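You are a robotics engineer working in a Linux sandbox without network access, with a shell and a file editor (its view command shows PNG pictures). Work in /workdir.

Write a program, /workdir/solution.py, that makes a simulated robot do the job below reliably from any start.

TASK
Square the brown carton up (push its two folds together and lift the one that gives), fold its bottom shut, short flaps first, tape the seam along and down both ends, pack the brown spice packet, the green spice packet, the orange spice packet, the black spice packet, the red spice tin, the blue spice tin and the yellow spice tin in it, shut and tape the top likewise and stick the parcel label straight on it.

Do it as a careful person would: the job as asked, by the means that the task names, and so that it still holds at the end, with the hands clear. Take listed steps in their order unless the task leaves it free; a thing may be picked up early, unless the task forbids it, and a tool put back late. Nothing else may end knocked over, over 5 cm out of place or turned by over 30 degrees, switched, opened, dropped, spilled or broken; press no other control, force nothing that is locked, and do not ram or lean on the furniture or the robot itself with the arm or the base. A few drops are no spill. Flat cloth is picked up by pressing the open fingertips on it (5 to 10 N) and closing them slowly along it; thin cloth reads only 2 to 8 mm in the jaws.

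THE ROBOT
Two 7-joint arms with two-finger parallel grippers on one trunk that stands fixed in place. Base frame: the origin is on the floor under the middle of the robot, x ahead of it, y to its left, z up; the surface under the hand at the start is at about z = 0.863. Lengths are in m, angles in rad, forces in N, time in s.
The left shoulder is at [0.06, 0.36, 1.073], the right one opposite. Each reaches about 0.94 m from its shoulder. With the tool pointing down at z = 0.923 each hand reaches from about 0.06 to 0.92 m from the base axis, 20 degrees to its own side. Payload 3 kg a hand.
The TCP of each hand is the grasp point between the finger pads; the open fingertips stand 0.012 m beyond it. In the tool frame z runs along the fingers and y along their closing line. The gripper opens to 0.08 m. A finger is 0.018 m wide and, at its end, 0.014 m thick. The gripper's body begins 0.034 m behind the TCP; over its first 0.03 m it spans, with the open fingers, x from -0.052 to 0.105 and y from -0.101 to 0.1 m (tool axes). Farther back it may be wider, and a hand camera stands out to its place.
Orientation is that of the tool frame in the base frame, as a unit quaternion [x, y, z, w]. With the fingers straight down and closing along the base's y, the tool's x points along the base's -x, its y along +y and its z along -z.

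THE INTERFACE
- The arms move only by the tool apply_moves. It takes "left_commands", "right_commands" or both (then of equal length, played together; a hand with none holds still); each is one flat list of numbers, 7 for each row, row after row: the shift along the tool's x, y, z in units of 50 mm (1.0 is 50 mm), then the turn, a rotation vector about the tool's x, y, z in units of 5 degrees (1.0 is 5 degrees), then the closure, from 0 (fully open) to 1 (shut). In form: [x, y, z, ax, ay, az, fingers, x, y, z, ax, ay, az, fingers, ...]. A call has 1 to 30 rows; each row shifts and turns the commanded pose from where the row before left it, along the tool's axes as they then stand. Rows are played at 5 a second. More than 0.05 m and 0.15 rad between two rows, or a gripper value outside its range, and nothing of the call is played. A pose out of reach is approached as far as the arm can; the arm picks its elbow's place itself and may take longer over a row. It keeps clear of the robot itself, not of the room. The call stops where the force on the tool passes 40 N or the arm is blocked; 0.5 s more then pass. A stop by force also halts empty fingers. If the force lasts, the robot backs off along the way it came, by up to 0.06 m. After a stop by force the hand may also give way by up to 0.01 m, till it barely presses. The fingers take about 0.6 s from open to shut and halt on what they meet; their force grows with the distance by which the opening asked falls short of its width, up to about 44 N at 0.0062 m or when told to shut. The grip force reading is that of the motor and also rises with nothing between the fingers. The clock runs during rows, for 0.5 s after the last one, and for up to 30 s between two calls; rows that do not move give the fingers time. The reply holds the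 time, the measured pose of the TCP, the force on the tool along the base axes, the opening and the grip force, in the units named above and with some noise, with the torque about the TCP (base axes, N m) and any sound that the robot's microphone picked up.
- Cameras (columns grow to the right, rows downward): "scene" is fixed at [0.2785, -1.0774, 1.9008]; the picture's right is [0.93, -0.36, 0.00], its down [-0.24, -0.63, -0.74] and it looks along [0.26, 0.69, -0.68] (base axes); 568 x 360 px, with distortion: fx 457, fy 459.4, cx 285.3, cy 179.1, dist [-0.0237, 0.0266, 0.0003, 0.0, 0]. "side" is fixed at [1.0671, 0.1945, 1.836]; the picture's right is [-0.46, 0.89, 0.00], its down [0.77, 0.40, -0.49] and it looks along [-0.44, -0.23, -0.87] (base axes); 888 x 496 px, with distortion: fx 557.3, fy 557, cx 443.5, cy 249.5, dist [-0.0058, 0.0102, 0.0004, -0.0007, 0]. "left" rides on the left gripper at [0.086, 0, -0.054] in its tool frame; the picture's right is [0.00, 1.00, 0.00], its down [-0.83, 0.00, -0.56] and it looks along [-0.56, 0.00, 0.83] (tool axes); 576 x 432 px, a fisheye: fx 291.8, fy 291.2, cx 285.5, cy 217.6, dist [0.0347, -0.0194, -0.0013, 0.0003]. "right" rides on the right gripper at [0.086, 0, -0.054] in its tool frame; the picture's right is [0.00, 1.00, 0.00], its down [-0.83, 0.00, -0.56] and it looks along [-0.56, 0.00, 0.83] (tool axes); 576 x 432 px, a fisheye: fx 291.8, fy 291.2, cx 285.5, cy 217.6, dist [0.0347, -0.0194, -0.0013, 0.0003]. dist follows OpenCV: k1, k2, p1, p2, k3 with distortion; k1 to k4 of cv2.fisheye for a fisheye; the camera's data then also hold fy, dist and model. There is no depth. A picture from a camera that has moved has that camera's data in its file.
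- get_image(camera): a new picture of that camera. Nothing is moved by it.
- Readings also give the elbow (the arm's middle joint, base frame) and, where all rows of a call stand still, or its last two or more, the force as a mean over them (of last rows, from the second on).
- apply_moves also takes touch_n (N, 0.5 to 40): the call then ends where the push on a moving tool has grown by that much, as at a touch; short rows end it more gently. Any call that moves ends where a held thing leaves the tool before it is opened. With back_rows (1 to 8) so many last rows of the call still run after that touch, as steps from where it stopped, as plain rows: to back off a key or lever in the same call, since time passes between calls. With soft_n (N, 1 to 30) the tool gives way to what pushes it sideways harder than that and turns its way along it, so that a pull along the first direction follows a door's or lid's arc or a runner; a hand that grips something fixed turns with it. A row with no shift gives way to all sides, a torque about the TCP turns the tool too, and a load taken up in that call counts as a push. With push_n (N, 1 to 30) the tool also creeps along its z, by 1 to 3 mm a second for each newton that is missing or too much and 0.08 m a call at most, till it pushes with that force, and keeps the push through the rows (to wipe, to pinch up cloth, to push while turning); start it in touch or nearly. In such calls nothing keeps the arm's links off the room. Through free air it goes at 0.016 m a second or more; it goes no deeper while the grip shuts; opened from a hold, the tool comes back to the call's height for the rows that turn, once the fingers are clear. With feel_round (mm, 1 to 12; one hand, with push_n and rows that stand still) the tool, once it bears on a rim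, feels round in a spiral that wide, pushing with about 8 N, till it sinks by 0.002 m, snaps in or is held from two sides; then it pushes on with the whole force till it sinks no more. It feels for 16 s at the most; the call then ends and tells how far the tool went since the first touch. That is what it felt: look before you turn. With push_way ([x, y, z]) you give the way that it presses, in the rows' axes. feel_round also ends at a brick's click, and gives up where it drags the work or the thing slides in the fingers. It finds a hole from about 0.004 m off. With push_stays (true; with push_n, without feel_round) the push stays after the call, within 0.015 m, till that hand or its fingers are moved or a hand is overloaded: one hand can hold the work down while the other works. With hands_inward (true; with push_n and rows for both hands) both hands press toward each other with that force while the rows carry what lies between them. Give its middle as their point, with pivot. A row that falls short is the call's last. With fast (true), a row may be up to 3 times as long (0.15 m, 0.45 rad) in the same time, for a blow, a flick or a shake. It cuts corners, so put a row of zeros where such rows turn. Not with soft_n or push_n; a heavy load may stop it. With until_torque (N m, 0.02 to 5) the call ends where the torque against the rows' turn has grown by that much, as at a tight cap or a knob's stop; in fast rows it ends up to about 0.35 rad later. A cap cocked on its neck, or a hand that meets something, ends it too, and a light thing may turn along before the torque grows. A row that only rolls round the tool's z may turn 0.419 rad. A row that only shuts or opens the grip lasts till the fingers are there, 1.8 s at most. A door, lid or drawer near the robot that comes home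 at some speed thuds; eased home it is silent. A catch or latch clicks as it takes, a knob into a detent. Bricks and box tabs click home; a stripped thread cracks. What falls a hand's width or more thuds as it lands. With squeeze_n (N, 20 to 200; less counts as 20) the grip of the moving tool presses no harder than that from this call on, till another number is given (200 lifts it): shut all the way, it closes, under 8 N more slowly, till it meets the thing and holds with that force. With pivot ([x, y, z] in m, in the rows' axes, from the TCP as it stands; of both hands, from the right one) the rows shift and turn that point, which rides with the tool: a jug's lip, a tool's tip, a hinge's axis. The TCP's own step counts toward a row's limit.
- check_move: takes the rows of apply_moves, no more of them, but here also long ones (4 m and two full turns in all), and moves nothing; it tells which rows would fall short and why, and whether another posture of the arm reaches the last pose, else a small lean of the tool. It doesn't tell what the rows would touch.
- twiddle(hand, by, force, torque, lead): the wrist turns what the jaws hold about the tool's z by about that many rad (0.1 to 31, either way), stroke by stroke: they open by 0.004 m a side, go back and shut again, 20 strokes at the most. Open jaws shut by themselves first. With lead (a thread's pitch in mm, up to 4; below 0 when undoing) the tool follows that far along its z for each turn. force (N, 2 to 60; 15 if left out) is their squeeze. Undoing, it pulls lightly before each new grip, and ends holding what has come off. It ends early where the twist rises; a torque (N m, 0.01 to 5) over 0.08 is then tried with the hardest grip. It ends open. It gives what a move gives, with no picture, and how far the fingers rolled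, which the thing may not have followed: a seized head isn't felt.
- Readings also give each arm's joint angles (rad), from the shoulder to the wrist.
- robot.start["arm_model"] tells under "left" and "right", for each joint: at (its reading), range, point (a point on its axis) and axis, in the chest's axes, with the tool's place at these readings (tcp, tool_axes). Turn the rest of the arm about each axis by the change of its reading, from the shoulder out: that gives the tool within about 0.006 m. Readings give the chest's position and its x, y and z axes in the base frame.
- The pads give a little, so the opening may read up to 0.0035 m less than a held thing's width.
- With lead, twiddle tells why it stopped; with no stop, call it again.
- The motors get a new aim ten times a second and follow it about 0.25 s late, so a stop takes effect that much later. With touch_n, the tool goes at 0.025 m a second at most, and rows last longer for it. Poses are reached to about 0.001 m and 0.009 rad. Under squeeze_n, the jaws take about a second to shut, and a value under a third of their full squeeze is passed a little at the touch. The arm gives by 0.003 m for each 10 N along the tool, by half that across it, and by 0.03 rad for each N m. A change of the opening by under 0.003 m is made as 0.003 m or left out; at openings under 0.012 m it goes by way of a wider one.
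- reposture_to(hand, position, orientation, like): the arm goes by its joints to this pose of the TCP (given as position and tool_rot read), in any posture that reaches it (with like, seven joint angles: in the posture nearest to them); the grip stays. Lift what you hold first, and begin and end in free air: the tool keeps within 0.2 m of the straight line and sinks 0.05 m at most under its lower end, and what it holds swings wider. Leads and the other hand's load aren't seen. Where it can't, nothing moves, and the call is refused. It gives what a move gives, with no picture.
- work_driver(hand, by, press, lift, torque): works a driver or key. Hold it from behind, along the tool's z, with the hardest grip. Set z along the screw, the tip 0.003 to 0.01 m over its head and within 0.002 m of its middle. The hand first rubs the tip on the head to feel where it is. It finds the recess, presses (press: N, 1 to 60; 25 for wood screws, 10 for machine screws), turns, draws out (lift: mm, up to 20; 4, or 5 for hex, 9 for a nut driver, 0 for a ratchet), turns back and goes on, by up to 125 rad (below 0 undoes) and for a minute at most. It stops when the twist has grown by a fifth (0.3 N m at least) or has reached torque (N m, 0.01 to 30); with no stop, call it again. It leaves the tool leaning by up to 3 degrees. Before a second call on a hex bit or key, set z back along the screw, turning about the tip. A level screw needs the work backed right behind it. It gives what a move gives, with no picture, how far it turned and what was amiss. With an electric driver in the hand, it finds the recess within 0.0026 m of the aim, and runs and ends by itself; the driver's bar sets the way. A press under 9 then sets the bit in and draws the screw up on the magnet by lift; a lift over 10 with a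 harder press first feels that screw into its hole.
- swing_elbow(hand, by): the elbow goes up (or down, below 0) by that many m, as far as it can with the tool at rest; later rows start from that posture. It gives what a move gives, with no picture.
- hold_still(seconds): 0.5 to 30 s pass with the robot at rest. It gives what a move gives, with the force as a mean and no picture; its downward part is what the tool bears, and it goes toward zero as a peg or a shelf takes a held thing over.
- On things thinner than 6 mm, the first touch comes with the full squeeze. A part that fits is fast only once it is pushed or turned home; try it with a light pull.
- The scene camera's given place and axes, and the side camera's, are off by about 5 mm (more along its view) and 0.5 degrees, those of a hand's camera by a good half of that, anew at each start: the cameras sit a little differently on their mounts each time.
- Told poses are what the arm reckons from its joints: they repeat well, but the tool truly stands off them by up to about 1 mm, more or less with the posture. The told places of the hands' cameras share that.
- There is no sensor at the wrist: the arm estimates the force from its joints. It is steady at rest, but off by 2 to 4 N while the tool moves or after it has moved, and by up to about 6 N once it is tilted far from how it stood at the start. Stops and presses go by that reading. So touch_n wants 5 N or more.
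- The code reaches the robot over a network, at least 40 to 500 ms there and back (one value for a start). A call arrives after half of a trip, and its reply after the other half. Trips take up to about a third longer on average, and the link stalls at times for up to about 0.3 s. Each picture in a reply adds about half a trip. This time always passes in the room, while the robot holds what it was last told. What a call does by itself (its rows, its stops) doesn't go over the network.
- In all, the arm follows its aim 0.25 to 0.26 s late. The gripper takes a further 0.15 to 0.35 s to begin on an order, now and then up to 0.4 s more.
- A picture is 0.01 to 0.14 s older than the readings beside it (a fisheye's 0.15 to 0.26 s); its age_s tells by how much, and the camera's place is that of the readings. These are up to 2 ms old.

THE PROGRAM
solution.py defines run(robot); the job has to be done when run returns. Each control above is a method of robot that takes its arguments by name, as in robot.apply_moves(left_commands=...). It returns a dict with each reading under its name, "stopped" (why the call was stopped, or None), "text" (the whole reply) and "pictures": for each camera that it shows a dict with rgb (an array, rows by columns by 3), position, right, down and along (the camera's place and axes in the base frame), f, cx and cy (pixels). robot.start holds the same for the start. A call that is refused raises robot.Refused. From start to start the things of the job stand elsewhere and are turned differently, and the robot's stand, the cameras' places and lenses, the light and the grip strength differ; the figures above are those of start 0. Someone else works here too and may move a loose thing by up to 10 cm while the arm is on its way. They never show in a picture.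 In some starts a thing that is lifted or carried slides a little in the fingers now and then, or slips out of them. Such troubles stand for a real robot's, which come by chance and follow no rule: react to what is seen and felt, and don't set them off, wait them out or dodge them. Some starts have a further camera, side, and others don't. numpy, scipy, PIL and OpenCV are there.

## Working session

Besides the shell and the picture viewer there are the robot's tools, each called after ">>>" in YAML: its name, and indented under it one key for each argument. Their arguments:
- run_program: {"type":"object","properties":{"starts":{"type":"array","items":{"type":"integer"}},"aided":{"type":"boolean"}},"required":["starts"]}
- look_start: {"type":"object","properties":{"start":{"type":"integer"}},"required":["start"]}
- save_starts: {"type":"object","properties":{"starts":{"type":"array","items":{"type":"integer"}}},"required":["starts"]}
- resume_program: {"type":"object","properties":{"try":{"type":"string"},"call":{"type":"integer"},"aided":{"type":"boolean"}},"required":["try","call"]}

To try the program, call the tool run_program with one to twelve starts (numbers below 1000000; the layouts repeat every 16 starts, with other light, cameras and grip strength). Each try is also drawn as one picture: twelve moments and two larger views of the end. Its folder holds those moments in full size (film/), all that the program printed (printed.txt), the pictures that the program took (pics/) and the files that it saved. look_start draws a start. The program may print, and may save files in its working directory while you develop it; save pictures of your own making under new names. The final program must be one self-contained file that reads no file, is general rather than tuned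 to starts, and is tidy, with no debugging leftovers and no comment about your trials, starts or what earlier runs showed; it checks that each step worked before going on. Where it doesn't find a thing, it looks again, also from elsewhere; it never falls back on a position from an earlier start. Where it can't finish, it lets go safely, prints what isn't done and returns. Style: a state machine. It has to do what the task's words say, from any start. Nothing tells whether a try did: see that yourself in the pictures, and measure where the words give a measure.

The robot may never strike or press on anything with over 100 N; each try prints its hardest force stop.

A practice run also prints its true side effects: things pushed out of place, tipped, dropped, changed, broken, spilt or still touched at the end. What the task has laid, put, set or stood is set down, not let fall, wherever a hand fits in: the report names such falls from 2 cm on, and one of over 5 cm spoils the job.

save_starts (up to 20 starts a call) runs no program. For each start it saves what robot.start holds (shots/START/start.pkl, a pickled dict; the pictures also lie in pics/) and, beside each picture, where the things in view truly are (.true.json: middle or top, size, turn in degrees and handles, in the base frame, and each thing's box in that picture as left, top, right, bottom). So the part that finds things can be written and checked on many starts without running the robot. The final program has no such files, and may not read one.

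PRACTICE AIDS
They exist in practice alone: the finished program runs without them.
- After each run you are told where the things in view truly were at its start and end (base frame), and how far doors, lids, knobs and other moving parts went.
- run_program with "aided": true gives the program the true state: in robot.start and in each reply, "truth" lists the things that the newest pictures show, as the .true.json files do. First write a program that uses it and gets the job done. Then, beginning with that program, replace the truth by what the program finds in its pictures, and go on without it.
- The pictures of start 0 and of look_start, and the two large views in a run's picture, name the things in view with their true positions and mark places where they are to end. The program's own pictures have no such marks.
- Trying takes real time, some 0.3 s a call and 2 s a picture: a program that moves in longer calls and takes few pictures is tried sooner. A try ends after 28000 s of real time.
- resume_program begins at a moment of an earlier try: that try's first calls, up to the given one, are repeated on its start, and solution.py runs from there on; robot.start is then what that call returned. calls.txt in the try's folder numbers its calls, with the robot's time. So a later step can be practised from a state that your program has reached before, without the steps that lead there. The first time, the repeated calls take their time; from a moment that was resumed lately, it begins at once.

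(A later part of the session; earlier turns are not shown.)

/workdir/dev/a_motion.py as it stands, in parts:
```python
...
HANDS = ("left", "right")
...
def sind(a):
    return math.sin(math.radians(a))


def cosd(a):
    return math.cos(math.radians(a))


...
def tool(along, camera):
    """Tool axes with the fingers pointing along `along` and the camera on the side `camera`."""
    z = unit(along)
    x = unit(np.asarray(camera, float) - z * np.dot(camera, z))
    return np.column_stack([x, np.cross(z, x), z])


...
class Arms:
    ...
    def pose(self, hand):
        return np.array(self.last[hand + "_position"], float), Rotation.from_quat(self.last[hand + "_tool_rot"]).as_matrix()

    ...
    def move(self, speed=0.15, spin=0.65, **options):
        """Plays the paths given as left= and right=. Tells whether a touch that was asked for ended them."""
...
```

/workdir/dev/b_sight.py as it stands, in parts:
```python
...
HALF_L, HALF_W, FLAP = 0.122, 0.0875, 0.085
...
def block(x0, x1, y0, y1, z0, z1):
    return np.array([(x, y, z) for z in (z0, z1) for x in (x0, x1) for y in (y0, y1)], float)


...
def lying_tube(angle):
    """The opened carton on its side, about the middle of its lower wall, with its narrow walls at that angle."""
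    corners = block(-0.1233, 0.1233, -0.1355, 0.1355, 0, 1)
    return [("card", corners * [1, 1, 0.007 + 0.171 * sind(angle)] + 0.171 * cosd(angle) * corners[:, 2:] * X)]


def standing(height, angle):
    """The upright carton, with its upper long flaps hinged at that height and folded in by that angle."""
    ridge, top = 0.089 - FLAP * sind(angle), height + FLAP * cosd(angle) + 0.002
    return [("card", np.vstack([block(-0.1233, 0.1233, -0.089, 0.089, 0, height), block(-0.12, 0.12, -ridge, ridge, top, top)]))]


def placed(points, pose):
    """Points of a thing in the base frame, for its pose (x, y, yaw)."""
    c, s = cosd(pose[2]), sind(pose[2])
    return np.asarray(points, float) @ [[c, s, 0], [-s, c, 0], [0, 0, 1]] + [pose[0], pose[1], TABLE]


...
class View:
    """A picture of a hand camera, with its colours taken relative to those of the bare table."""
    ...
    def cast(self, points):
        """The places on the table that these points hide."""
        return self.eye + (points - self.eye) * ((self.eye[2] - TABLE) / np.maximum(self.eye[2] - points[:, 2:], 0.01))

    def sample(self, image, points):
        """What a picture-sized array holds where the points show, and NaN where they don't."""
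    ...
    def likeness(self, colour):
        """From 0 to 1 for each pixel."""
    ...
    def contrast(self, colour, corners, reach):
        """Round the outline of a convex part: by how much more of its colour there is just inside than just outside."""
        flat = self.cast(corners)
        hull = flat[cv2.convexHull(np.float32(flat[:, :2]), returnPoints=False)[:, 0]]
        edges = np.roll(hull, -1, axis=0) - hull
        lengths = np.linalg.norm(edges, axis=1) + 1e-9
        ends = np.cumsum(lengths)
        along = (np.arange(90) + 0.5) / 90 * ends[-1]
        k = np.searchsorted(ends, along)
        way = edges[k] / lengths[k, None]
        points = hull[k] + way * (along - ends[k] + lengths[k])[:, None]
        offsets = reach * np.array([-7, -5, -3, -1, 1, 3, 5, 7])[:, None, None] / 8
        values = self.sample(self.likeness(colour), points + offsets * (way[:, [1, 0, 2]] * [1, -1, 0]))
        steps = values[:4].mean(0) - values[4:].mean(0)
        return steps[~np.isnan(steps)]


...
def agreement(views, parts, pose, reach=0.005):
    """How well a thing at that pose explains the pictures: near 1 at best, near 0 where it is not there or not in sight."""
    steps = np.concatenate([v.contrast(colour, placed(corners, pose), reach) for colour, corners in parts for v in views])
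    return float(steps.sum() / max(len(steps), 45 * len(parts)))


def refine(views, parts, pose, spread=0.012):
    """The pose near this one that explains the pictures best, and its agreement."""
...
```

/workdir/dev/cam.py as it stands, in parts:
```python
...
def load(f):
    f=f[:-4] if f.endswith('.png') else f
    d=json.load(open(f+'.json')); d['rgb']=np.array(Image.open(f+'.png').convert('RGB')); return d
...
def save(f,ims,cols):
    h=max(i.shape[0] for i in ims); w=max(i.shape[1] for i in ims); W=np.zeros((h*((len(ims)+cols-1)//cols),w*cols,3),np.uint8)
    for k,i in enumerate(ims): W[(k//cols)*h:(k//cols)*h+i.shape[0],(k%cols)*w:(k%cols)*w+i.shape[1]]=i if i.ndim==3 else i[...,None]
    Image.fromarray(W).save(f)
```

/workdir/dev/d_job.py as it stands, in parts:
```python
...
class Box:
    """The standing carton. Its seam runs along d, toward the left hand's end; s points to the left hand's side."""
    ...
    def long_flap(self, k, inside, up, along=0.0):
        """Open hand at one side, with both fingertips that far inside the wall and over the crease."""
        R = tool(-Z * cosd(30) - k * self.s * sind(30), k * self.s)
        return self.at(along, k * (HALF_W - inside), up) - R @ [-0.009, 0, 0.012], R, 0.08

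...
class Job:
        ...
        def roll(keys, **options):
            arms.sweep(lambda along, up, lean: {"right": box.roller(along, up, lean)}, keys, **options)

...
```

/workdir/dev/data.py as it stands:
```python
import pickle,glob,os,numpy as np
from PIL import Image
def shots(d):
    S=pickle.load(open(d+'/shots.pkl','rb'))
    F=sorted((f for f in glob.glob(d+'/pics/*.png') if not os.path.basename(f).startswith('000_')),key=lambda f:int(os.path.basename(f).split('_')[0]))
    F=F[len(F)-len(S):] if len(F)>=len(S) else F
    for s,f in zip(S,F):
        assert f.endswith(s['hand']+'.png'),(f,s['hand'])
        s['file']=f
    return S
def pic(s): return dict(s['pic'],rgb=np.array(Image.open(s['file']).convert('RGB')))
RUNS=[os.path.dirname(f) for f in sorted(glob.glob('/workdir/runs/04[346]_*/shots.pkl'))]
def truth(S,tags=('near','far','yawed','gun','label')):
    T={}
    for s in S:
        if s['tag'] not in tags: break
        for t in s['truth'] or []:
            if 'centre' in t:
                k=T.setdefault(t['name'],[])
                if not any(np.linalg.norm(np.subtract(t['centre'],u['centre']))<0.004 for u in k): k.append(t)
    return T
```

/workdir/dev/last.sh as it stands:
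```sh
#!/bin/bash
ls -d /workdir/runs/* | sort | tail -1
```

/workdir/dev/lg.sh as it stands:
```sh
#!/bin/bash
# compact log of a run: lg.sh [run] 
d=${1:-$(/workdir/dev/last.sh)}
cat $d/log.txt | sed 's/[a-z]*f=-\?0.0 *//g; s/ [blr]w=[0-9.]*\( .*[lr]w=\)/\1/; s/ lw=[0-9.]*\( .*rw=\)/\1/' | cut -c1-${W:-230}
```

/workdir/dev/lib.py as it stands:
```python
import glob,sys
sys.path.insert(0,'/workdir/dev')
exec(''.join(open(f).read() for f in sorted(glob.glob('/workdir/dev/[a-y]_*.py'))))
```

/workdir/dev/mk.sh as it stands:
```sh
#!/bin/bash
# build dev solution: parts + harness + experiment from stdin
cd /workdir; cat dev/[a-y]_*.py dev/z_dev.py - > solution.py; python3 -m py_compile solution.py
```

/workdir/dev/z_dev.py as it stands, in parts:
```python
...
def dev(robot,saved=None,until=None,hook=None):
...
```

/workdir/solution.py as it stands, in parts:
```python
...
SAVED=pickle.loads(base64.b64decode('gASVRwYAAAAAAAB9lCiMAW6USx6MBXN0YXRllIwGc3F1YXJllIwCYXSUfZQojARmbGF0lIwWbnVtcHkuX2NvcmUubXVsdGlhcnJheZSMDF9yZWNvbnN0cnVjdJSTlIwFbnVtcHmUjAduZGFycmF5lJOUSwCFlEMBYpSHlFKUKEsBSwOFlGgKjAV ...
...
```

View /workdir/v/m.png

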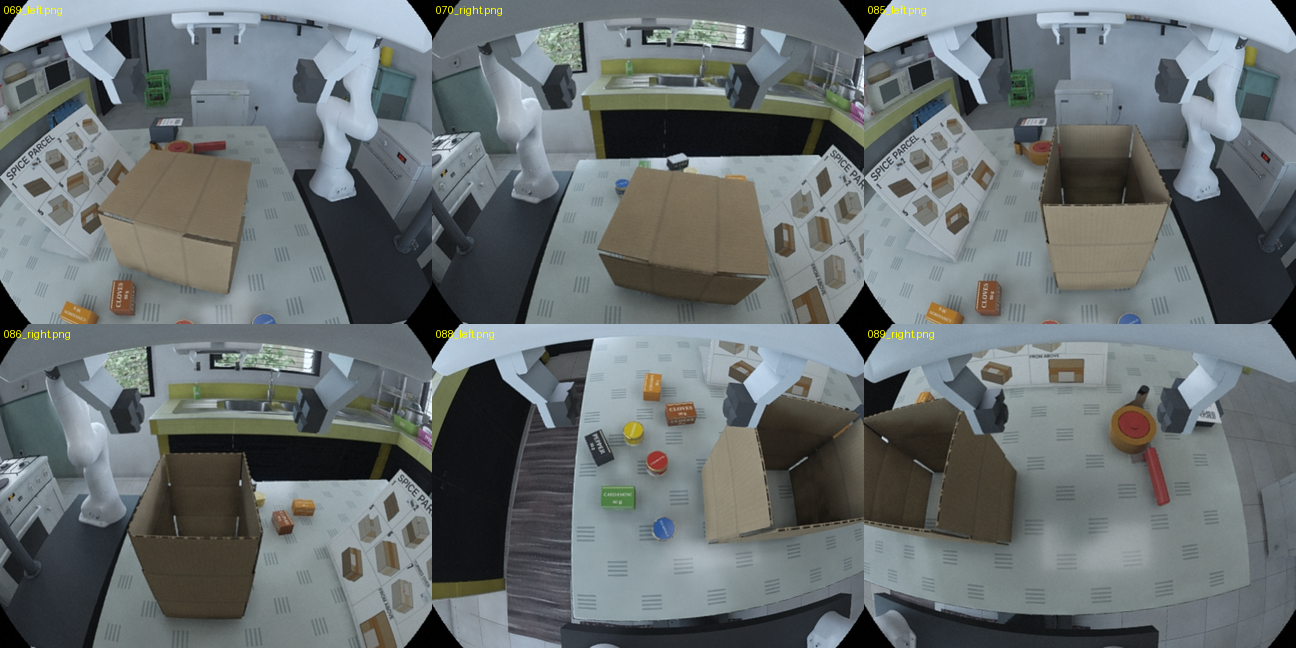

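```bash
cd /workdir; cat v/t4.py; python3 - <<'E'
s=open('dev/b_sight.py').read()
a=s.index('        flat = self.cast(corners)'); b=s.index('        steps = values[:4]')
s=s[:a]+'''        ahead = corners.mean(0) - self.eye
        plane = tool(ahead, self.axes[0])[:, :2]
        rays = corners - self.eye
        flat = rays @ plane * (ahead @ ahead / np.maximum(rays @ ahead, 1e-3))[:, None]
        hull = flat[cv2.convexHull(np.float32(flat), returnPoints=False)[:, 0]]
        edges = np.roll(hull, -1, axis=0) - hull
        lengths = np.linalg.norm(edges, axis=1) + 1e-9
        ends = np.cumsum(lengths)
        along = (np.arange(90) + 0.5) / 90 * ends[-1]
        k = np.searchsorted(ends, along)
        way = edges[k] / lengths[k, None]
        points = hull[k] + way * (along - ends[k] + lengths[k])[:, None]
        offsets = reach * np.array([-7, -5, -3, -1, 1, 3, 5, 7])[:, None, None] / 8
        values = self.sample(self.likeness(colour), self.eye + ahead + (points + offsets * way[:, ::-1] * [1, -1]) @ plane.T)
'''+s[b:]
open('dev/b_sight.py','w').write(s)
E
cat > dev/ov.py <<'E'
"""helpers: views from a run's shots, overlays"""
exec(open('/workdir/dev/lib.py').read())
import data,pickle
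from PIL import Image
def run_dir(n): return sorted(glob.glob('/workdir/runs/%s*'%n))[0]
def mounts_of(d): return pickle.load(open(d+'/states.pkl','rb'))[-1]['job']['mounts']
def views_of(run,ns):
    d=run_dir(run); M=mounts_of(d); S={s['n']:s for s in data.shots(d)}
    return [View(data.pic(S[n]),S[n]['hand'],S[n]['opening'],M[S[n]['hand']]) for n in ns]
def pix(v,P):
    x,y,z=((np.atleast_2d(P)-v.eye)@v.axes.T).T; c=v.picture; r=np.maximum(np.hypot(x,y),1e-9); a=np.arctan2(r,z); s=a*np.polyval([*c['dist'][::-1],1],a*a)/r
    return np.c_[x*s*c['f']+c['cx'],y*s*c['fy']+c['cy']]
def draw(v,parts=(),pose=None,like=None,pts=None):
    im=np.ascontiguousarray(v.picture['rgb'] if like is None else np.uint8(np.dstack([v.likeness(like)*255]*3)))
    im=im.copy()
    for col,c in parts:
        P=placed(c,pose); ahead=P.mean(0)-v.eye; pl=tool(ahead,v.axes[0])[:,:2]; R=P-v.eye; f=R@pl/(R@ahead)[:,None]
        H=P[cv2.convexHull(np.float32(f),returnPoints=False)[:,0]]
        for a,b in zip(H,np.roll(H,-1,0)):
            for u in pix(v,np.linspace(a,b,25)): cv2.circle(im,(int(round(u[0])),int(round(u[1]))),0,(255,0,255),-1)
    if pts is not None:
        for u in pix(v,pts): cv2.circle(im,(int(round(u[0])),int(round(u[1]))),1,(0,255,255),-1)
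    return im[::-1,::-1]
def sheet(ims,cols,scale=1,out='/workdir/v/m.png'):
    h,w=ims[0].shape[:2]; ims=list(ims)+[np.zeros_like(ims[0])]*(-len(ims)%cols)
    W=np.vstack([np.hstack(ims[i:i+cols]) for i in range(0,len(ims),cols)])
    Image.fromarray(W).resize((int(W.shape[1]*scale),int(W.shape[0]*scale)),Image.LANCZOS).save(out)
E
python3 - <<'E'
exec(open('/workdir/dev/ov.py').read())
V=views_of('050',[59,60,62,63]); sh=standing(0.187,0)
for vs in (V[:2],V): print(refine(vs,sh,np.array([0.51,0.01,95.]),0.03))
p,_=refine(V[:2],sh,np.array([0.5,0,90.]),0.03)
T=views_of('050',[47,48])
for a in (70,77,84,91): print(a,refine(T,lying_tube(a),np.array([0.6,0,-103.]),0.03))
sheet([draw(v,sh,p,'card') for v in V[:2]]+[draw(v,sh,p) for v in V[:2]],2)
E
```

```text
exec(open('/workdir/dev/lib.py').read())
import data,time,pickle
def err(p,c,yaw,per=360): return '(%2.0f,%2.0f,%s)'%((p[0]-c[0])*1e3,(p[1]-c[1])*1e3,'%.1f'%wrap(p[2]-yaw,0,per) if yaw is not None else '')
OUT={}
for d in data.RUNS:
    S=data.shots(d); T=data.truth(S); V=[View(data.pic(s),s['hand'],0.08,np.zeros(6)) for s in S if s['tag'] in('near','far','yawed')]
    t0=time.time(); o='%s/%d'%(d[-2:],len(V)); find_mounts(V); near,left=table_edges(V); o+=' e%.2f,%.2f'%(near,left); W=(AREA[...,0]>near+0.06)&(AREA[...,1]<left-0.025); at={}
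    p,a=search(V,SHAPES['flat'],range(0,180,6),AREA[...,0]>0.3); p=slotted_end(V,p); at['flat']=p
    c=T['brown carton'][0]; 0
    p,a=search(V,SHAPES['gun'],range(0,360,10),W); at['gun']=p
    if 'red tape gun' in T: c=T['red tape gun'][0]; o+=' gun%s%.2f'%(err(p,np.array(c['centre'])-turn(Z,c['yaw'])@[0.097,0.017,0],c['yaw']),a)
    c=T['parcel label'][0]
    p,a=search(V,SHAPES['feeder'],range(-45,46,10),W&(AREA[...,1]<0)); o+=' lab%s%.2f'%(err(p,c['centre'],c['yaw']+90),a); at['feeder']=p
    p,a=search(V,SHAPES['leaflet'],range(-40,41,5),AREA[...,0]>0.6); o+=' leaf(%.3f,%.3f,%.0f)%.2f'%(*p,a); at['leaflet']=p
    W=W&(AREA[...,1]>-0.3)
    for n,p in at.items(): W=W&(distance(AREA,BULK[n],p)>0.01)
    for n in ITEMS:
        p,a=search(V,SHAPES[n],[0] if n in TINS else range(0,180,20),W); at[n]=p
        c=min(T['spice tin' if n in TINS else 'spice packet'],key=lambda t:np.hypot(*(p[:2]-t['centre'][:2])))
        if n=='black' or a<0.25: o+=' %s%s%.2f'%(n[:3],err(p,c['centre'],None if n in TINS else c['yaw'],180),a)
    print(o,'%.0fs'%(time.time()-t0),flush=True)
    OUT[int(d[-2:])%16]=(at,near,left)
pickle.dump(OUT,open('/workdir/v/layouts.pkl','wb'))
(array([ 5.01039780e-01, -4.03151490e-03,  9.24245529e+01]), np.float64(0.25677427649497986))
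(array([ 5.00011440e-01, -2.60760136e-04,  9.00023158e+01]), np.float64(0.23541344702243805))
70 (array([ 6.13776876e-01, -1.54612350e-02, -1.02400649e+02]), np.float64(0.21040679514408112))
77 (array([ 6.11749077e-01, -1.37528490e-02, -1.03324935e+02]), np.float64(0.28442278504371643))
84 (array([ 6.11029422e-01, -1.45667163e-02, -1.03343978e+02]), np.float64(0.36010268330574036))
91 (array([ 6.09457204e-01, -1.94341834e-02, -1.02505971e+02]), np.float64(0.2707861363887787))
```

View /workdir/v/m.png

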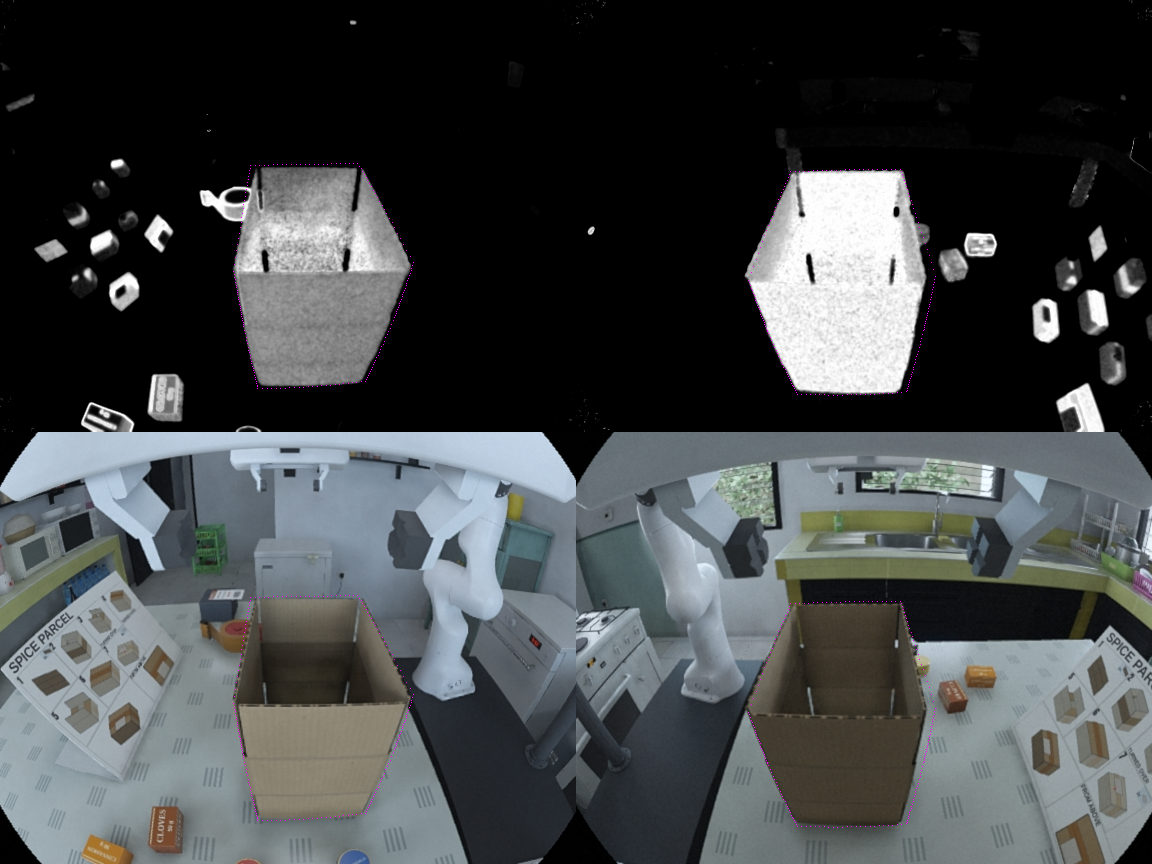

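```bash
cd /workdir; python3 - <<'E'
exec(open('/workdir/dev/ov.py').read())
V=views_of('050',[59,60,62,63]); true=np.array([0.499,-0.0032,90.0])
S=[s for s in data.shots(run_dir('050')) if s['n']==59][0]
for t in S['truth']:
    if 'carton' in t['name']: print(t['name'],t.get('centre'),t.get('size'),t.get('yaw'),t.get('tilt'))
def shape(l,w,h,cl,cw):
    return [("card",np.vstack([block(-l,l,-w,w,0.088,0.187),block(-l,l,-w+cw,w-cw,0,h),block(-l+cl,l-cl,-w,w,0,h)]))]
for d in ((0.1233,0.089,0.274,0,0),(0.1233,0.089,0.272,0.006,0.006),(0.1233,0.089,0.271,0.008,0.008)):
    print(d,agreement(V,shape(*d),true),agreement(V[:2],shape(*d),true))
r=minimize(lambda d:-agreement(V,shape(*d[:5]),true+[d[5],d[6],0]),[0.1233,0.089,0.272,0.006,0.006,0,0],method='Nelder-Mead',options={'initial_simplex':np.vstack([np.zeros(7),np.eye(7)*0.003])+[0.1233,0.089,0.272,0.006,0.006,0,0],'maxfev':600})
print(np.round(r.x,4),r.fun)
sheet([draw(v,shape(*r.x[:5]),true+[*r.x[5:],0]) for v in V],2)
E
```

```text
brown carton [0.412, -0.003, 0.999] [0.24, 0.101, 0.004] -90.0 90
brown carton inside None [0.228, 0.158] -90.0 None
brown carton right bottom flap [0.499, -0.125, 1.089] None None None
brown carton left bottom flap [0.499, 0.118, 1.089] None None None
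brown carton back bottom flap [0.586, -0.003, 1.093] None None None
brown carton front bottom flap [0.412, -0.003, 1.093] None None None
brown carton right wall [0.499, -0.125, 0.999] None None None
brown carton left wall [0.499, 0.119, 0.999] None None None
(0.1233, 0.089, 0.274, 0, 0) 0.19820667803287506 0.18942230939865112
(0.1233, 0.089, 0.272, 0.006, 0.006) 0.24494720995426178 0.2593775987625122
(0.1233, 0.089, 0.271, 0.008, 0.008) 0.26765763759613037 0.2927689850330353
[ 1.197e-01  8.740e-02  2.728e-01  9.300e-03  8.100e-03 -1.000e-04
 -1.000e-03] -0.3708677887916565
```

View /workdir/v/m.png

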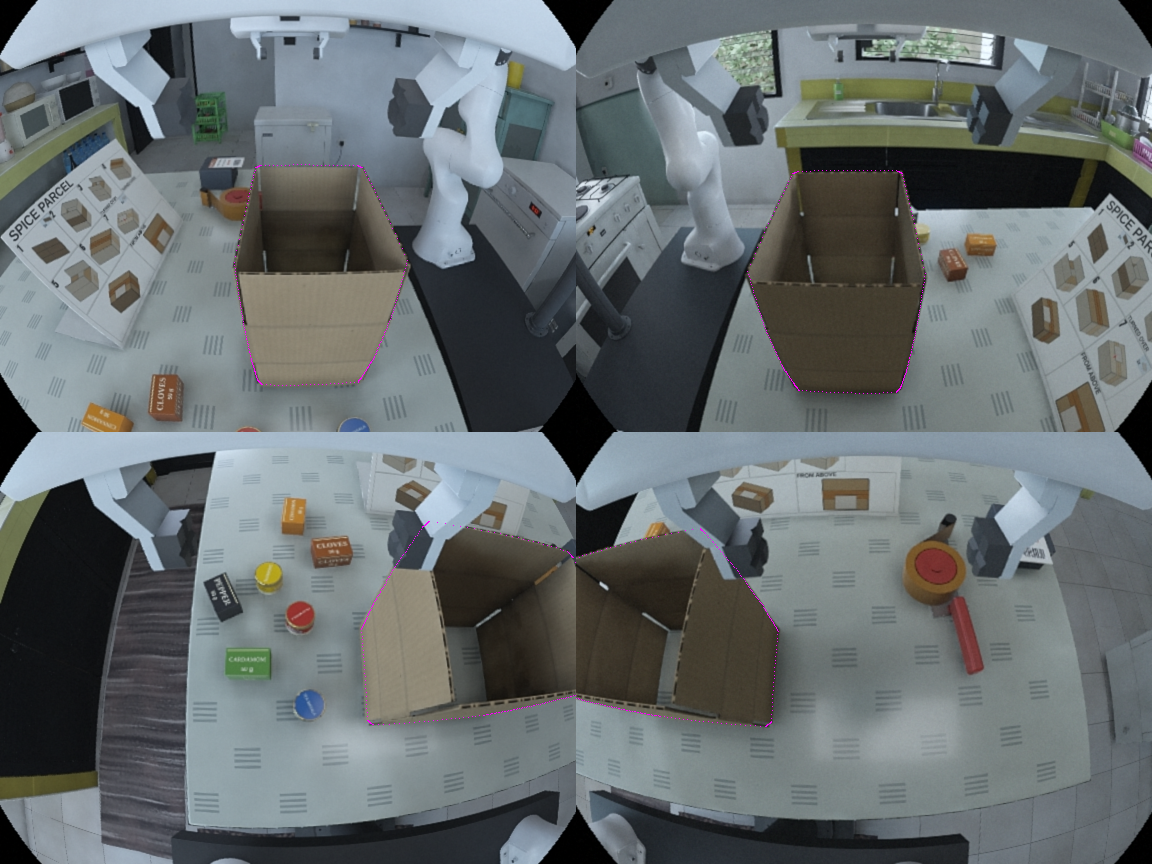

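```bash
cd /workdir; python3 - <<'E'
s=open('dev/b_sight.py').read()
a=s.index('def standing('); b=s.index('def placed(')
s=s[:a]+'''def standing(height, angle):
    """The upright carton, with its upper long flaps hinged at that height and folded in by that angle."""
    ridge, top = 0.088 - FLAP * sind(angle), height + FLAP * cosd(angle) + 0.001
    return [("card", np.vstack([block(-0.1205, 0.1205, -0.087, 0.087, height - 0.101, height),
                                block(-0.121, 0.121, -0.079, 0.079, 0, height if angle else top),
                                block(-0.112, 0.112, -0.088, 0.088, 0, height), block(-0.112, 0.112, -ridge, ridge, top, top)]))]


'''+s[b:]
open('dev/b_sight.py','w').write(s)
E
python3 - <<'E'
exec(open('/workdir/dev/ov.py').read())
V=views_of('050',[59,60,62,63]); sh=standing(0.187,0)
for st in ([0.51,0.01,95.],[0.5,0,90.],[0.48,-0.02,84.]):
  for vs in (V[:2],V[2:],V,V[:1],V[1:2]): p,a=refine(vs,sh,np.array(st),0.03); print(np.round(p,4),round(a,2),end=' | ')
  print()
E
cp v/layouts.pkl v/layouts_old.pkl; time python3 v/t4.py
```

```text
[ 4.98900e-01 -3.90000e-03  8.98498e+01] 0.43 | [ 4.99900e-01 -4.00000e-03  8.99224e+01] 0.3 | [ 4.99000e-01 -3.80000e-03  8.97777e+01] 0.38 | [ 4.99200e-01 -4.60000e-03  9.02194e+01] 0.31 | [ 4.99300e-01 -3.20000e-03  8.95015e+01] 0.56 | 
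[ 4.9890e-01 -3.5000e-03  8.9907e+01] 0.43 | [ 4.99300e-01 -4.20000e-03  8.95646e+01] 0.3 | [ 4.9900e-01 -4.0000e-03  8.9853e+01] 0.38 | [ 4.99200e-01 -4.70000e-03  9.02018e+01] 0.31 | [ 4.99200e-01 -3.20000e-03  8.95369e+01] 0.56 | 
[ 4.98800e-01 -3.70000e-03  8.99147e+01] 0.43 | [ 4.99500e-01 -4.00000e-03  8.96057e+01] 0.3 | [ 4.991e-01 -4.000e-03  8.978e+01] 0.38 | [ 4.99100e-01 -4.60000e-03  9.01537e+01] 0.31 | [ 4.99200e-01 -3.00000e-03  8.95362e+01] 0.56 | 
16/4 e0.20,0.49 gun( 4, 2,0.2)0.54 lab( 5, 3,0.5)0.32 leaf(0.853,-0.060,21)0.56 bla(-3, 5,0.9)0.54 blu(-3, 6,)0.24 6s
17/4 e0.23,0.40 gun( 3,-1,-0.0)0.65 lab( 2,-0,-0.1)0.36 leaf(0.933,-0.065,2)0.55 bla( 1,-2,-0.1)0.45 red( 0, 0,)0.24 5s
18/4 e0.23,0.43 gun( 4,-2,0.4)0.62 lab( 3,-1,0.0)0.35 leaf(0.844,-0.134,-2)0.54 bla( 1,-3,-0.5)0.46 5s
19/4 e0.23,0.53 gun( 2,-2,0.6)0.59 lab( 3,-0,-0.3)0.42 leaf(0.882,0.049,-7)0.54 bla(-3, 2,0.9)0.64 5s
20/4 e0.20,0.48 gun( 4,-2,0.7)0.55 lab( 3, 0,0.0)0.41 leaf(0.894,-0.002,-15)0.59 bla(-1,-1,-0.4)0.55 5s
22/4 e0.20,0.48 gun( 5,-2,-0.0)0.58 lab( 7,-1,-0.2)0.42 leaf(0.833,-0.044,2)0.58 bla(-2,-1,0.8)0.46 4s
24/4 e0.22,0.47 gun(-2,-2,0.1)0.59 lab(-2,-1,0.4)0.42 leaf(0.942,-0.005,11)0.61 bla(-8,-3,0.1)0.49 6s
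37/6 e0.20,0.49 gun( 2, 1,-0.4)0.62 lab( 1,-0,-0.4)0.36 leaf(0.806,-0.066,-9)0.48 bla(-1, 1,-0.9)0.58 6s
39/6 e0.23,0.63 gun( 3, 1,0.1)0.59 lab(-0, 2,-0.6)0.42 leaf(0.855,-0.001,-6)0.53 bla( 1,-2,0.3)0.49 6s
41/6 e0.20,0.55 gun( 1, 1,-0.4)0.59 lab( 1, 1,-0.8)0.38 leaf(0.850,0.046,-2)0.50 bla(-1,-2,0.6)0.51 6s
42/6 e0.20,0.50 gun( 3,-1,0.4)0.60 lab( 4,-0,-0.5)0.40 leaf(0.920,0.038,11)0.49 bla(-0, 2,1.9)0.64 7s
43/6 e0.23,0.52 gun( 0, 2,-0.5)0.59 lab(-1, 1,0.0)0.39 leaf(0.849,-0.001,14)0.53 bla(-0,-0,0.6)0.53 red(-1,-1,)0.25 7s
44/6 e0.20,0.52 gun( 1, 1,-0.4)0.54 lab( 0, 2,-0.2)0.37 leaf(0.840,0.021,-17)0.48 bla(-1,-1,-0.1)0.53 7s
45/6 e0.23,0.50 gun( 1,-1,0.3)0.62 lab( 1, 1,-0.5)0.38 leaf(0.954,0.031,1)0.49 bla( 0, 0,-0.1)0.57 6s
46/2 e0.23,0.52 lab( 2,-2,-1.1)0.36 leaf(0.872,-0.098,-4)0.22 bla(-1,-4,-1.9)0.32 4s
47/6 e0.23,0.50 gun(-1, 1,-0.2)0.59 lab(-1, 5,-0.6)0.35 leaf(0.994,-0.051,7)0.36 bla( 2, 2,0.7)0.55 7s
real	1m32.732s
user	1m32.660s
sys	0m0.371s
```

```bash
cd /workdir
sed -n '1,3p;30,38p;56,70p' runs/050_start18/calls.txt | cut -c1-150
```

```text
1 2.4 s apply_moves
2 2.8 s get_image
3 3.5 s get_image
30 85.1 s get_image
31 87.1 s apply_moves
32 87.7 s get_image
33 88.4 s get_image
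34 90.0 s hold_still
35 91.8 s apply_moves
36 92.2 s get_image
37 92.9 s get_image
38 99.9 s apply_moves
56 157.2 s apply_moves
57 164.4 s apply_moves
58 166.3 s apply_moves
59 168.7 s apply_moves
60 172.2 s apply_moves
61 176.2 s apply_moves
62 176.8 s get_image
63 177.5 s get_image
64 182.8 s apply_moves
65 183.2 s get_image
66 183.9 s get_image
67 185.2 s get_image
```

```bash
cd /workdir; cat > dev/res.py <<'E'
#!/usr/bin/env python3
"""res.py RUN CALL [state]: prints a line SAVED=... for the state that began at that call"""
import sys,pickle,base64,glob,os
d=glob.glob('/workdir/runs/%s*'%sys.argv[1])[0]
S=[s for s in pickle.load(open(d+'/states.pkl','rb')) if s['n']==int(sys.argv[2])][-1]
if len(sys.argv)>3: S['state']=sys.argv[3]
S['n']+=int(os.environ.get('OFF',0))
print('import base64\nSAVED=pickle.loads(base64.b64decode(%r))'%base64.b64encode(pickle.dumps(S)).decode())
E
(OFF=3 dev/res.py 050 57; echo "def run(robot): dev(robot,SAVED)") | dev/mk.sh
```

```text
(no output)
```

>>> resume_program:
  try: "050_start18"
  call: 60
  aided: true

```text
start 18: the program ran to its end; ended at 248 s after 28 calls; force stops 0; side effects: none; picture: runs/051_start18/film.png
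truly, at the start (base frame, m): brown carton middle [0.689, -0.019, 0.865], turned -90.0 degrees; spice packet middle [0.726, 0.163, 0.882], turned -81.0 degrees; brown carton inside top [0.644, -0.019, 0.951], turned -90.0 degrees; spice packet middle [0.905, 0.153, 0.882], turned -33.0 degrees; spice packet middle [0.818, 0.232, 0.882], turned -5.0 degrees; spice packet middle [0.631, 0.359, 0.882], turned -154.0 degrees; spice tin middle [0.589, 0.224, 0.882], turned 125.0 degrees; spice tin middle [0.443, 0.213, 0.882], turned -155.0 degrees; spice tin middle [0.667, 0.278, 0.882], turned -15.0 degrees; parcel label middle [0.746, -0.591, 0.938], turned -89.0 degrees; brown carton back bottom flap middle [0.596, -0.19, 0.875], turned to 0.0 degrees (shut 90.0, open 0.0); brown carton right bottom flap middle [0.601, -0.225, 0.868], turned to -0.0 degrees (shut 90.0, open 0.0); brown carton front bottom flap middle [0.595, -0.02, 0.865], turned to 0.0 degrees (shut 90.0, open 0.0); brown carton left bottom flap middle [0.598, 0.015, 0.872], turned to 0.0 degrees (shut 90.0, open 0.0); brown carton back wall middle [0.69, -0.189, 0.875], turned to 178.0 degrees (shut 90.0, open 0.0); brown carton left wall middle [0.688, 0.016, 0.872], turned to 2.0 degrees (shut 90.0, open 0.0)
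truly, at the end (base frame, m): brown carton middle [0.522, -0.005, 0.999], turned -10.0 degrees; spice packet middle [0.726, 0.163, 0.882], turned -81.0 degrees; brown carton inside top [0.537, 0.081, 1.044], turned -10.0 degrees; spice packet middle [0.51, 0.307, 0.882], turned -90.0 degrees; spice packet middle [0.818, 0.232, 0.882], turned -5.0 degrees; spice packet middle [0.631, 0.359, 0.882], turned -154.0 degrees; spice tin middle [0.589, 0.224, 0.882], turned 125.0 degrees; spice tin middle [0.443, 0.213, 0.882], turned -155.0 degrees; spice tin middle [0.667, 0.278, 0.882], turned -15.0 degrees; parcel label middle [0.746, -0.591, 0.938], turned -89.0 degrees; brown carton back bottom flap middle [0.554, 0.163, 1.093], turned to 4.4 degrees (shut 90.0, open 0.0); brown carton left bottom flap middle [0.458, 0.094, 1.061], turned to 70.1 degrees (shut 90.0, open 0.0); brown carton front bottom flap middle [0.522, -0.004, 1.093], turned to 1.2 degrees (shut 90.0, open 0.0); brown carton right bottom flap middle [0.618, 0.068, 1.059], turned to 73.4 degrees (shut 90.0, open 0.0); brown carton back wall middle [0.555, 0.166, 0.999], turned to 91.2 degrees (shut 90.0, open 0.0); brown carton left wall middle [0.418, 0.101, 0.999], turned to 88.8 degrees (shut 90.0, open 0.0)
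truly, parts that move: brown carton back bottom flap turns from 90 (shut) to 0 (open) degrees: 0 at the start, 0 to 20.4 on the way, 4.4 at the end; brown carton right bottom flap turns from 90 (shut) to 0 (open) degrees: -0 at the start, -1.2 to 117.7 on the way, 73.4 at the end; brown carton front bottom flap turns from 90 (shut) to 0 (open) degrees: 0 at the start, 0 to 6.1 on the way, 1.2 at the end; brown carton left bottom flap turns from 90 (shut) to 0 (open) degrees: 0 at the start, -0.4 to 120.1 on the way, 70.1 at the end; brown carton back wall turns from 90 (shut) to 0 (open) degrees: 178 at the start, 89.7 to 178 on the way, 91.2 at the end; brown carton left wall turns from 90 (shut) to 0 (open) degrees: 2 at the start, 2 to 132.4 on the way, 88.8 at the end; brown carton right wall turns from 90 (shut) to 0 (open) degrees: 2 at the start, 2 to 132.4 on the way, 88.8 at the end; brown carton left top flap turns from 90 (shut) to 0 (open) degrees: 0 at the start, 0 to 0 on the way, 0 at the end
tape: the flaps did not stay folded
```

```bash
cd /workdir; W=200 dev/lg.sh | grep -v ' img '
```

```text
#61 hold_still t174 L(0.4942,0.1508,1.2055) F(-0.2,-1.2,1.2) o0.0601 R(0.4945,-0.1512,1.2056) F(-0.5,-0.2,-0.4) o0.0597 C(0.412,-0.003,0.999) y-90 t90 bbf=0.1 lbf=1.4 rbf=-0.5 rw=89.8  
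== fold (bottom, try 0) @61
#62  t178 L(0.5300,0.2092,1.3120) F(-0.1,-0.6,2.6) o0.0779 R(0.5291,-0.2097,1.3120) F(-0.8,0.1,-0.9) o0.0799 C(0.412,-0.003,0.999) y-90 t90 bbf=0.1 lbf=1.4 rbf=-0.5 rw=89.8  
-- carton (0.499,-0.004,89.842) key 0 err(87,-1,-0.2)
#65  t184 L(0.4991,0.1169,1.1649) F(1.1,-1.9,3.1) o0.0709 R(0.4986,-0.1262,1.1654) F(0.0,0.1,1.4) o0.0706 C(0.412,-0.003,0.999) y-90 t90 bbf=0.1 lbf=1.4 rbf=-0.5 rw=89.8  
#66  t187 L(0.4994,0.1170,1.1153) F(0.6,0.2,2.5) o0.0709 R(0.4985,-0.1263,1.1152) F(0.5,0.8,0.9) o0.0706 C(0.412,-0.003,0.999) y-90 t90 bbf=0.1 lbf=1.4 rbf=-0.5 rw=89.8  
#67  t190 L(0.4993,0.1171,1.1155) F(0.4,0.2,2.5) o0.0033 R(0.4985,-0.1264,1.1154) F(0.7,0.7,1.0) o0.0033 C(0.412,-0.004,0.999) y-90 t90 bbf=0.1 lbf=0.3 rw=89.7  
#68  t194 L(0.4149,0.0408,1.1154) F(1.2,-1.2,4.0) o0.0033 R(0.6548,-0.0009,1.1154) F(-0.6,-1.6,0.3) o0.0033 C(0.520,-0.066,0.999) y-10 t90 bbf=0.1 rbf=0.1 rw=89.5  
#69  t197 L(0.4147,0.0406,1.1647) F(-0.4,-1.5,0.6) o0.0795 R(0.6547,-0.0005,1.1653) F(-0.2,0.7,-0.8) o0.0799 C(0.520,-0.066,0.999) y-9 t90 bbf=0.1 lbf=-0.1 rbf=0.2 rw=89.4  
#70  t200 L(0.5295,0.2096,1.3116) F(0.2,0.1,-0.7) o0.0795 R(0.5301,-0.2095,1.3116) F(-0.6,-1.3,-0.1) o0.0799 C(0.520,-0.066,0.999) y-9 t90 bbf=0.1 lbf=-0.1 lw=89.4 rbf=0.2  
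-- carton (0.535,0.020,170.662) key 0 err(-0,1,-0.3)
#73  t205 L(0.3377,0.0523,1.1571) F(-0.4,-0.4,1.3) o0.0795 R(0.7258,-0.0103,1.1691) F(0.1,-0.7,-2.1) o0.0799 C(0.520,-0.066,0.999) y-9 t90 bbf=0.1 lbf=-0.1 rbf=0.2 rw=89.4  
#74  t206 L(0.3387,0.0519,1.1583) F(-0.6,-0.9,1.0) o0.0795 R(0.7278,-0.0116,1.1692) F(-1.3,-0.2,-1.4) o0.0799 C(0.520,-0.066,0.999) y-9 t90 bbf=0.1 lbf=-0.1 rbf=0.2 rw=89.4  
#75  t211 L(0.3939,0.0424,1.0497) F(2.2,-1.2,11.0) o0.0799 R(0.6768,-0.0029,1.0511) F(-1.2,1.1,11.0) o0.0799 C(0.521,-0.067,0.999) y-10 t90 lbf=117.7 rbf=114.3 rw=90.3  
#76 hold_still t216 L(0.3937,0.0426,1.0491) F(0.9,-1.7,10.4) o0.0799 R(0.6771,-0.0032,1.0498) F(-0.8,1.8,9.6) o0.0799 C(0.521,-0.067,0.999) y-10 t90 lbf=120.1 rbf=117.7 rw=90.3  
#77  t219 L(0.3788,0.0459,1.1690) F(-0.7,-1.2,1.9) o0.0795 R(0.6878,-0.0057,1.1795) F(0.1,-0.6,-1.5) o0.0799 C(0.521,-0.067,0.999) y-10 t90 bbf=0.1 lbf=70.2 rbf=68.6 rw=90.3  
#78  t222 L(0.5429,0.0639,1.1126) F(0.9,-1.1,1.5) o0.0795 R(0.5158,-0.1000,1.1323) F(-0.4,-2.9,0.5) o0.0799 C(0.521,-0.067,0.999) y-10 t90 bbf=0.1 lbf=70.2 lw=90.3 rbf=68.6  
#79  t224 L(0.5432,0.0631,1.0522) F(0.3,0.2,9.1) o0.0795 C(0.521,-0.067,0.999) y-10 t90 lbf=97.0 lw=90.1 rbf=96.7  
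#80  t228 R(0.5283,-0.0324,1.0664) F(-1.4,-9.4,3.6) o0.0799 C(0.524,-0.018,0.999) y-9 t91 bbf=20.4 fbf=6.1 lbf=95.6 rbf=96.1 rw=87.7  
#81  t231 L(0.5561,0.1390,1.1313) F(-0.8,-1.3,2.0) o0.0795 C(0.526,-0.005,0.999) y-10 t90 bbf=6.2 bw=91.3 fbf=1.5 ftf=-0.1 lbf=70.2 rbf=79.6  
#82  t235 L(0.5449,0.0680,1.0679) F(1.8,1.1,9.3) o0.0789 C(0.524,-0.010,0.999) y-10 t90 bbf=17.2 fbf=4.1 lbf=86.7 rbf=86.1 rw=89.8  
#83 hold_still t238 L(0.5449,0.0680,1.0678) F(1.9,1.2,9.3) o0.0789 R(0.5278,-0.0291,1.0654) F(-0.6,-1.5,-0.1) o0.0799 C(0.524,-0.010,0.999) y-10 t90 bbf=17.2 fbf=4.1 lbf=86.8 rbf=86.1 rw=89.8  
#84  t241 L(0.5612,0.1681,1.1761) F(1.1,-0.3,1.5) o0.0795 R(0.5112,-0.1299,1.1769) F(-0.2,-0.5,-1.0) o0.0799 C(0.522,-0.005,0.999) y-10 t90 bbf=4.4 fbf=1.2 lbf=70.1 rbf=73.4 rw=88.8  
== tape (bottom, try 0) @84
#85  t243 L(0.5319,0.2086,1.3127) F(1.2,-0.5,0.4) o0.0795 R(0.5314,-0.2103,1.3133) F(-1.3,0.6,-0.1) o0.0799 C(0.522,-0.005,0.999) y-10 t90 bbf=4.4 fbf=1.2 lbf=70.1 lw=88.8 rbf=73.4  
-- carton (0.538,0.081,170.180) key 0 err(-0,0,0.2)
!! tape: the flaps did not stay folded
== end @88
```

```bash
cd /workdir; (OFF=18 dev/res.py 051 61; cat <<'E'
def run(robot):
    def hook(j,r):
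        def fold():
            arms=j.arms; box=Box((0.535,0.020,170.662),0.187); arms.aim={h:arms.pose(h) for h in HANDS}; arms.told_opening=dict.fromkeys(HANDS,0.08)
            def pushing(angle):
                rr, off = np.interp(angle, [0, 35, 90], [0.078, 0.057, 0.052]), 0.002 + 0.018 * max(0, sind(angle - 60))
                return {'right': box.long_flap(-1, rr * sind(angle) - off * cosd(angle), rr * cosd(angle) + off * sind(angle)),'left':()}
            r.get_image(camera='right'); r.get_image(camera='left')
            for a in (-12,-6,-3,0,2,4,6,8,10,12,15,18,22):
                arms.move(right=[pushing(a)['right']]*3,left=[()]*3,speed=0.05)
            r.get_image(camera='right'); r.get_image(camera='left'); r.get_image(camera='scene')
            raise Halt
        j.fold=fold
    dev(robot,SAVED,hook=hook)
E
) | dev/mk.sh
```

```text
(no output)
```

>>> resume_program:
  try: "051_start18"
  call: 79
  aided: true

```text
start 18: the program ran to its end; ended at 249 s after 19 calls; force stops 0; side effects: parcel left bottom is still touched; parcel back bottom is still touched; parcel right bottom is still touched; parcel front bottom is still touched; picture: runs/052_start18/film.png
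truly, at the start (base frame, m): brown carton middle [0.689, -0.019, 0.865], turned -90.0 degrees; spice packet middle [0.726, 0.163, 0.882], turned -81.0 degrees; brown carton inside top [0.644, -0.019, 0.951], turned -90.0 degrees; spice packet middle [0.905, 0.153, 0.882], turned -33.0 degrees; spice packet middle [0.818, 0.232, 0.882], turned -5.0 degrees; spice packet middle [0.631, 0.359, 0.882], turned -154.0 degrees; spice tin middle [0.589, 0.224, 0.882], turned 125.0 degrees; spice tin middle [0.443, 0.213, 0.882], turned -155.0 degrees; spice tin middle [0.667, 0.278, 0.882], turned -15.0 degrees; parcel label middle [0.746, -0.591, 0.938], turned -89.0 degrees; brown carton back bottom flap middle [0.596, -0.19, 0.875], turned to 0.0 degrees (shut 90.0, open 0.0); brown carton right bottom flap middle [0.601, -0.225, 0.868], turned to -0.0 degrees (shut 90.0, open 0.0); brown carton front bottom flap middle [0.595, -0.02, 0.865], turned to 0.0 degrees (shut 90.0, open 0.0); brown carton left bottom flap middle [0.598, 0.015, 0.872], turned to 0.0 degrees (shut 90.0, open 0.0); brown carton back wall middle [0.69, -0.189, 0.875], turned to 178.0 degrees (shut 90.0, open 0.0); brown carton left wall middle [0.688, 0.016, 0.872], turned to 2.0 degrees (shut 90.0, open 0.0)
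truly, at the end (base frame, m): brown carton middle [0.521, -0.059, 1.002], turned -10.0 degrees; spice packet middle [0.726, 0.163, 0.882], turned -81.0 degrees; spice packet middle [0.51, 0.307, 0.882], turned -90.0 degrees; spice packet middle [0.818, 0.232, 0.882], turned -5.0 degrees; spice packet middle [0.631, 0.359, 0.882], turned -154.0 degrees; spice tin middle [0.589, 0.224, 0.882], turned 125.0 degrees; spice tin middle [0.443, 0.213, 0.882], turned -155.0 degrees; spice tin middle [0.667, 0.278, 0.882], turned -15.0 degrees; parcel label middle [0.746, -0.591, 0.938], turned -89.0 degrees; brown carton front bottom flap middle [0.523, -0.048, 1.095], turned to 12.9 degrees (shut 90.0, open 0.0); brown carton back bottom flap middle [0.552, 0.109, 1.093], turned to 6.0 degrees (shut 90.0, open 0.0); brown carton back wall middle [0.552, 0.112, 0.999], turned to 90.2 degrees (shut 90.0, open 0.0); brown carton right bottom flap middle [0.615, 0.013, 1.042], turned to 97.6 degrees (shut 90.0, open 0.0); brown carton left bottom flap middle [0.459, 0.041, 1.042], turned to 98.0 degrees (shut 90.0, open 0.0); brown carton right wall middle [0.657, 0.005, 1.001], turned to 89.8 degrees (shut 90.0, open 0.0); brown carton left wall middle [0.417, 0.048, 1.001], turned to 89.8 degrees (shut 90.0, open 0.0)
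truly, parts that move: brown carton back bottom flap turns from 90 (shut) to 0 (open) degrees: 0 at the start, 0 to 6 on the way, 6 at the end; brown carton right bottom flap turns from 90 (shut) to 0 (open) degrees: -0 at the start, -0.5 to 117.7 on the way, 97.6 at the end; brown carton front bottom flap turns from 90 (shut) to 0 (open) degrees: 0 at the start, 0 to 12.9 on the way, 12.9 at the end; brown carton left bottom flap turns from 90 (shut) to 0 (open) degrees: 0 at the start, -0.1 to 120.1 on the way, 98 at the end; brown carton back wall turns from 90 (shut) to 0 (open) degrees: 178 at the start, 89.7 to 178 on the way, 90.2 at the end; brown carton left wall turns from 90 (shut) to 0 (open) degrees: 2 at the start, 2 to 90.3 on the way, 89.8 at the end; brown carton right wall turns from 90 (shut) to 0 (open) degrees: 89.8 at the start, 89.4 to 90.3 on the way, 89.8 at the end; brown carton left top flap turns from 90 (shut) to 0 (open) degrees: 0 at the start, 0 to 0 on the way, 0 at the end
```

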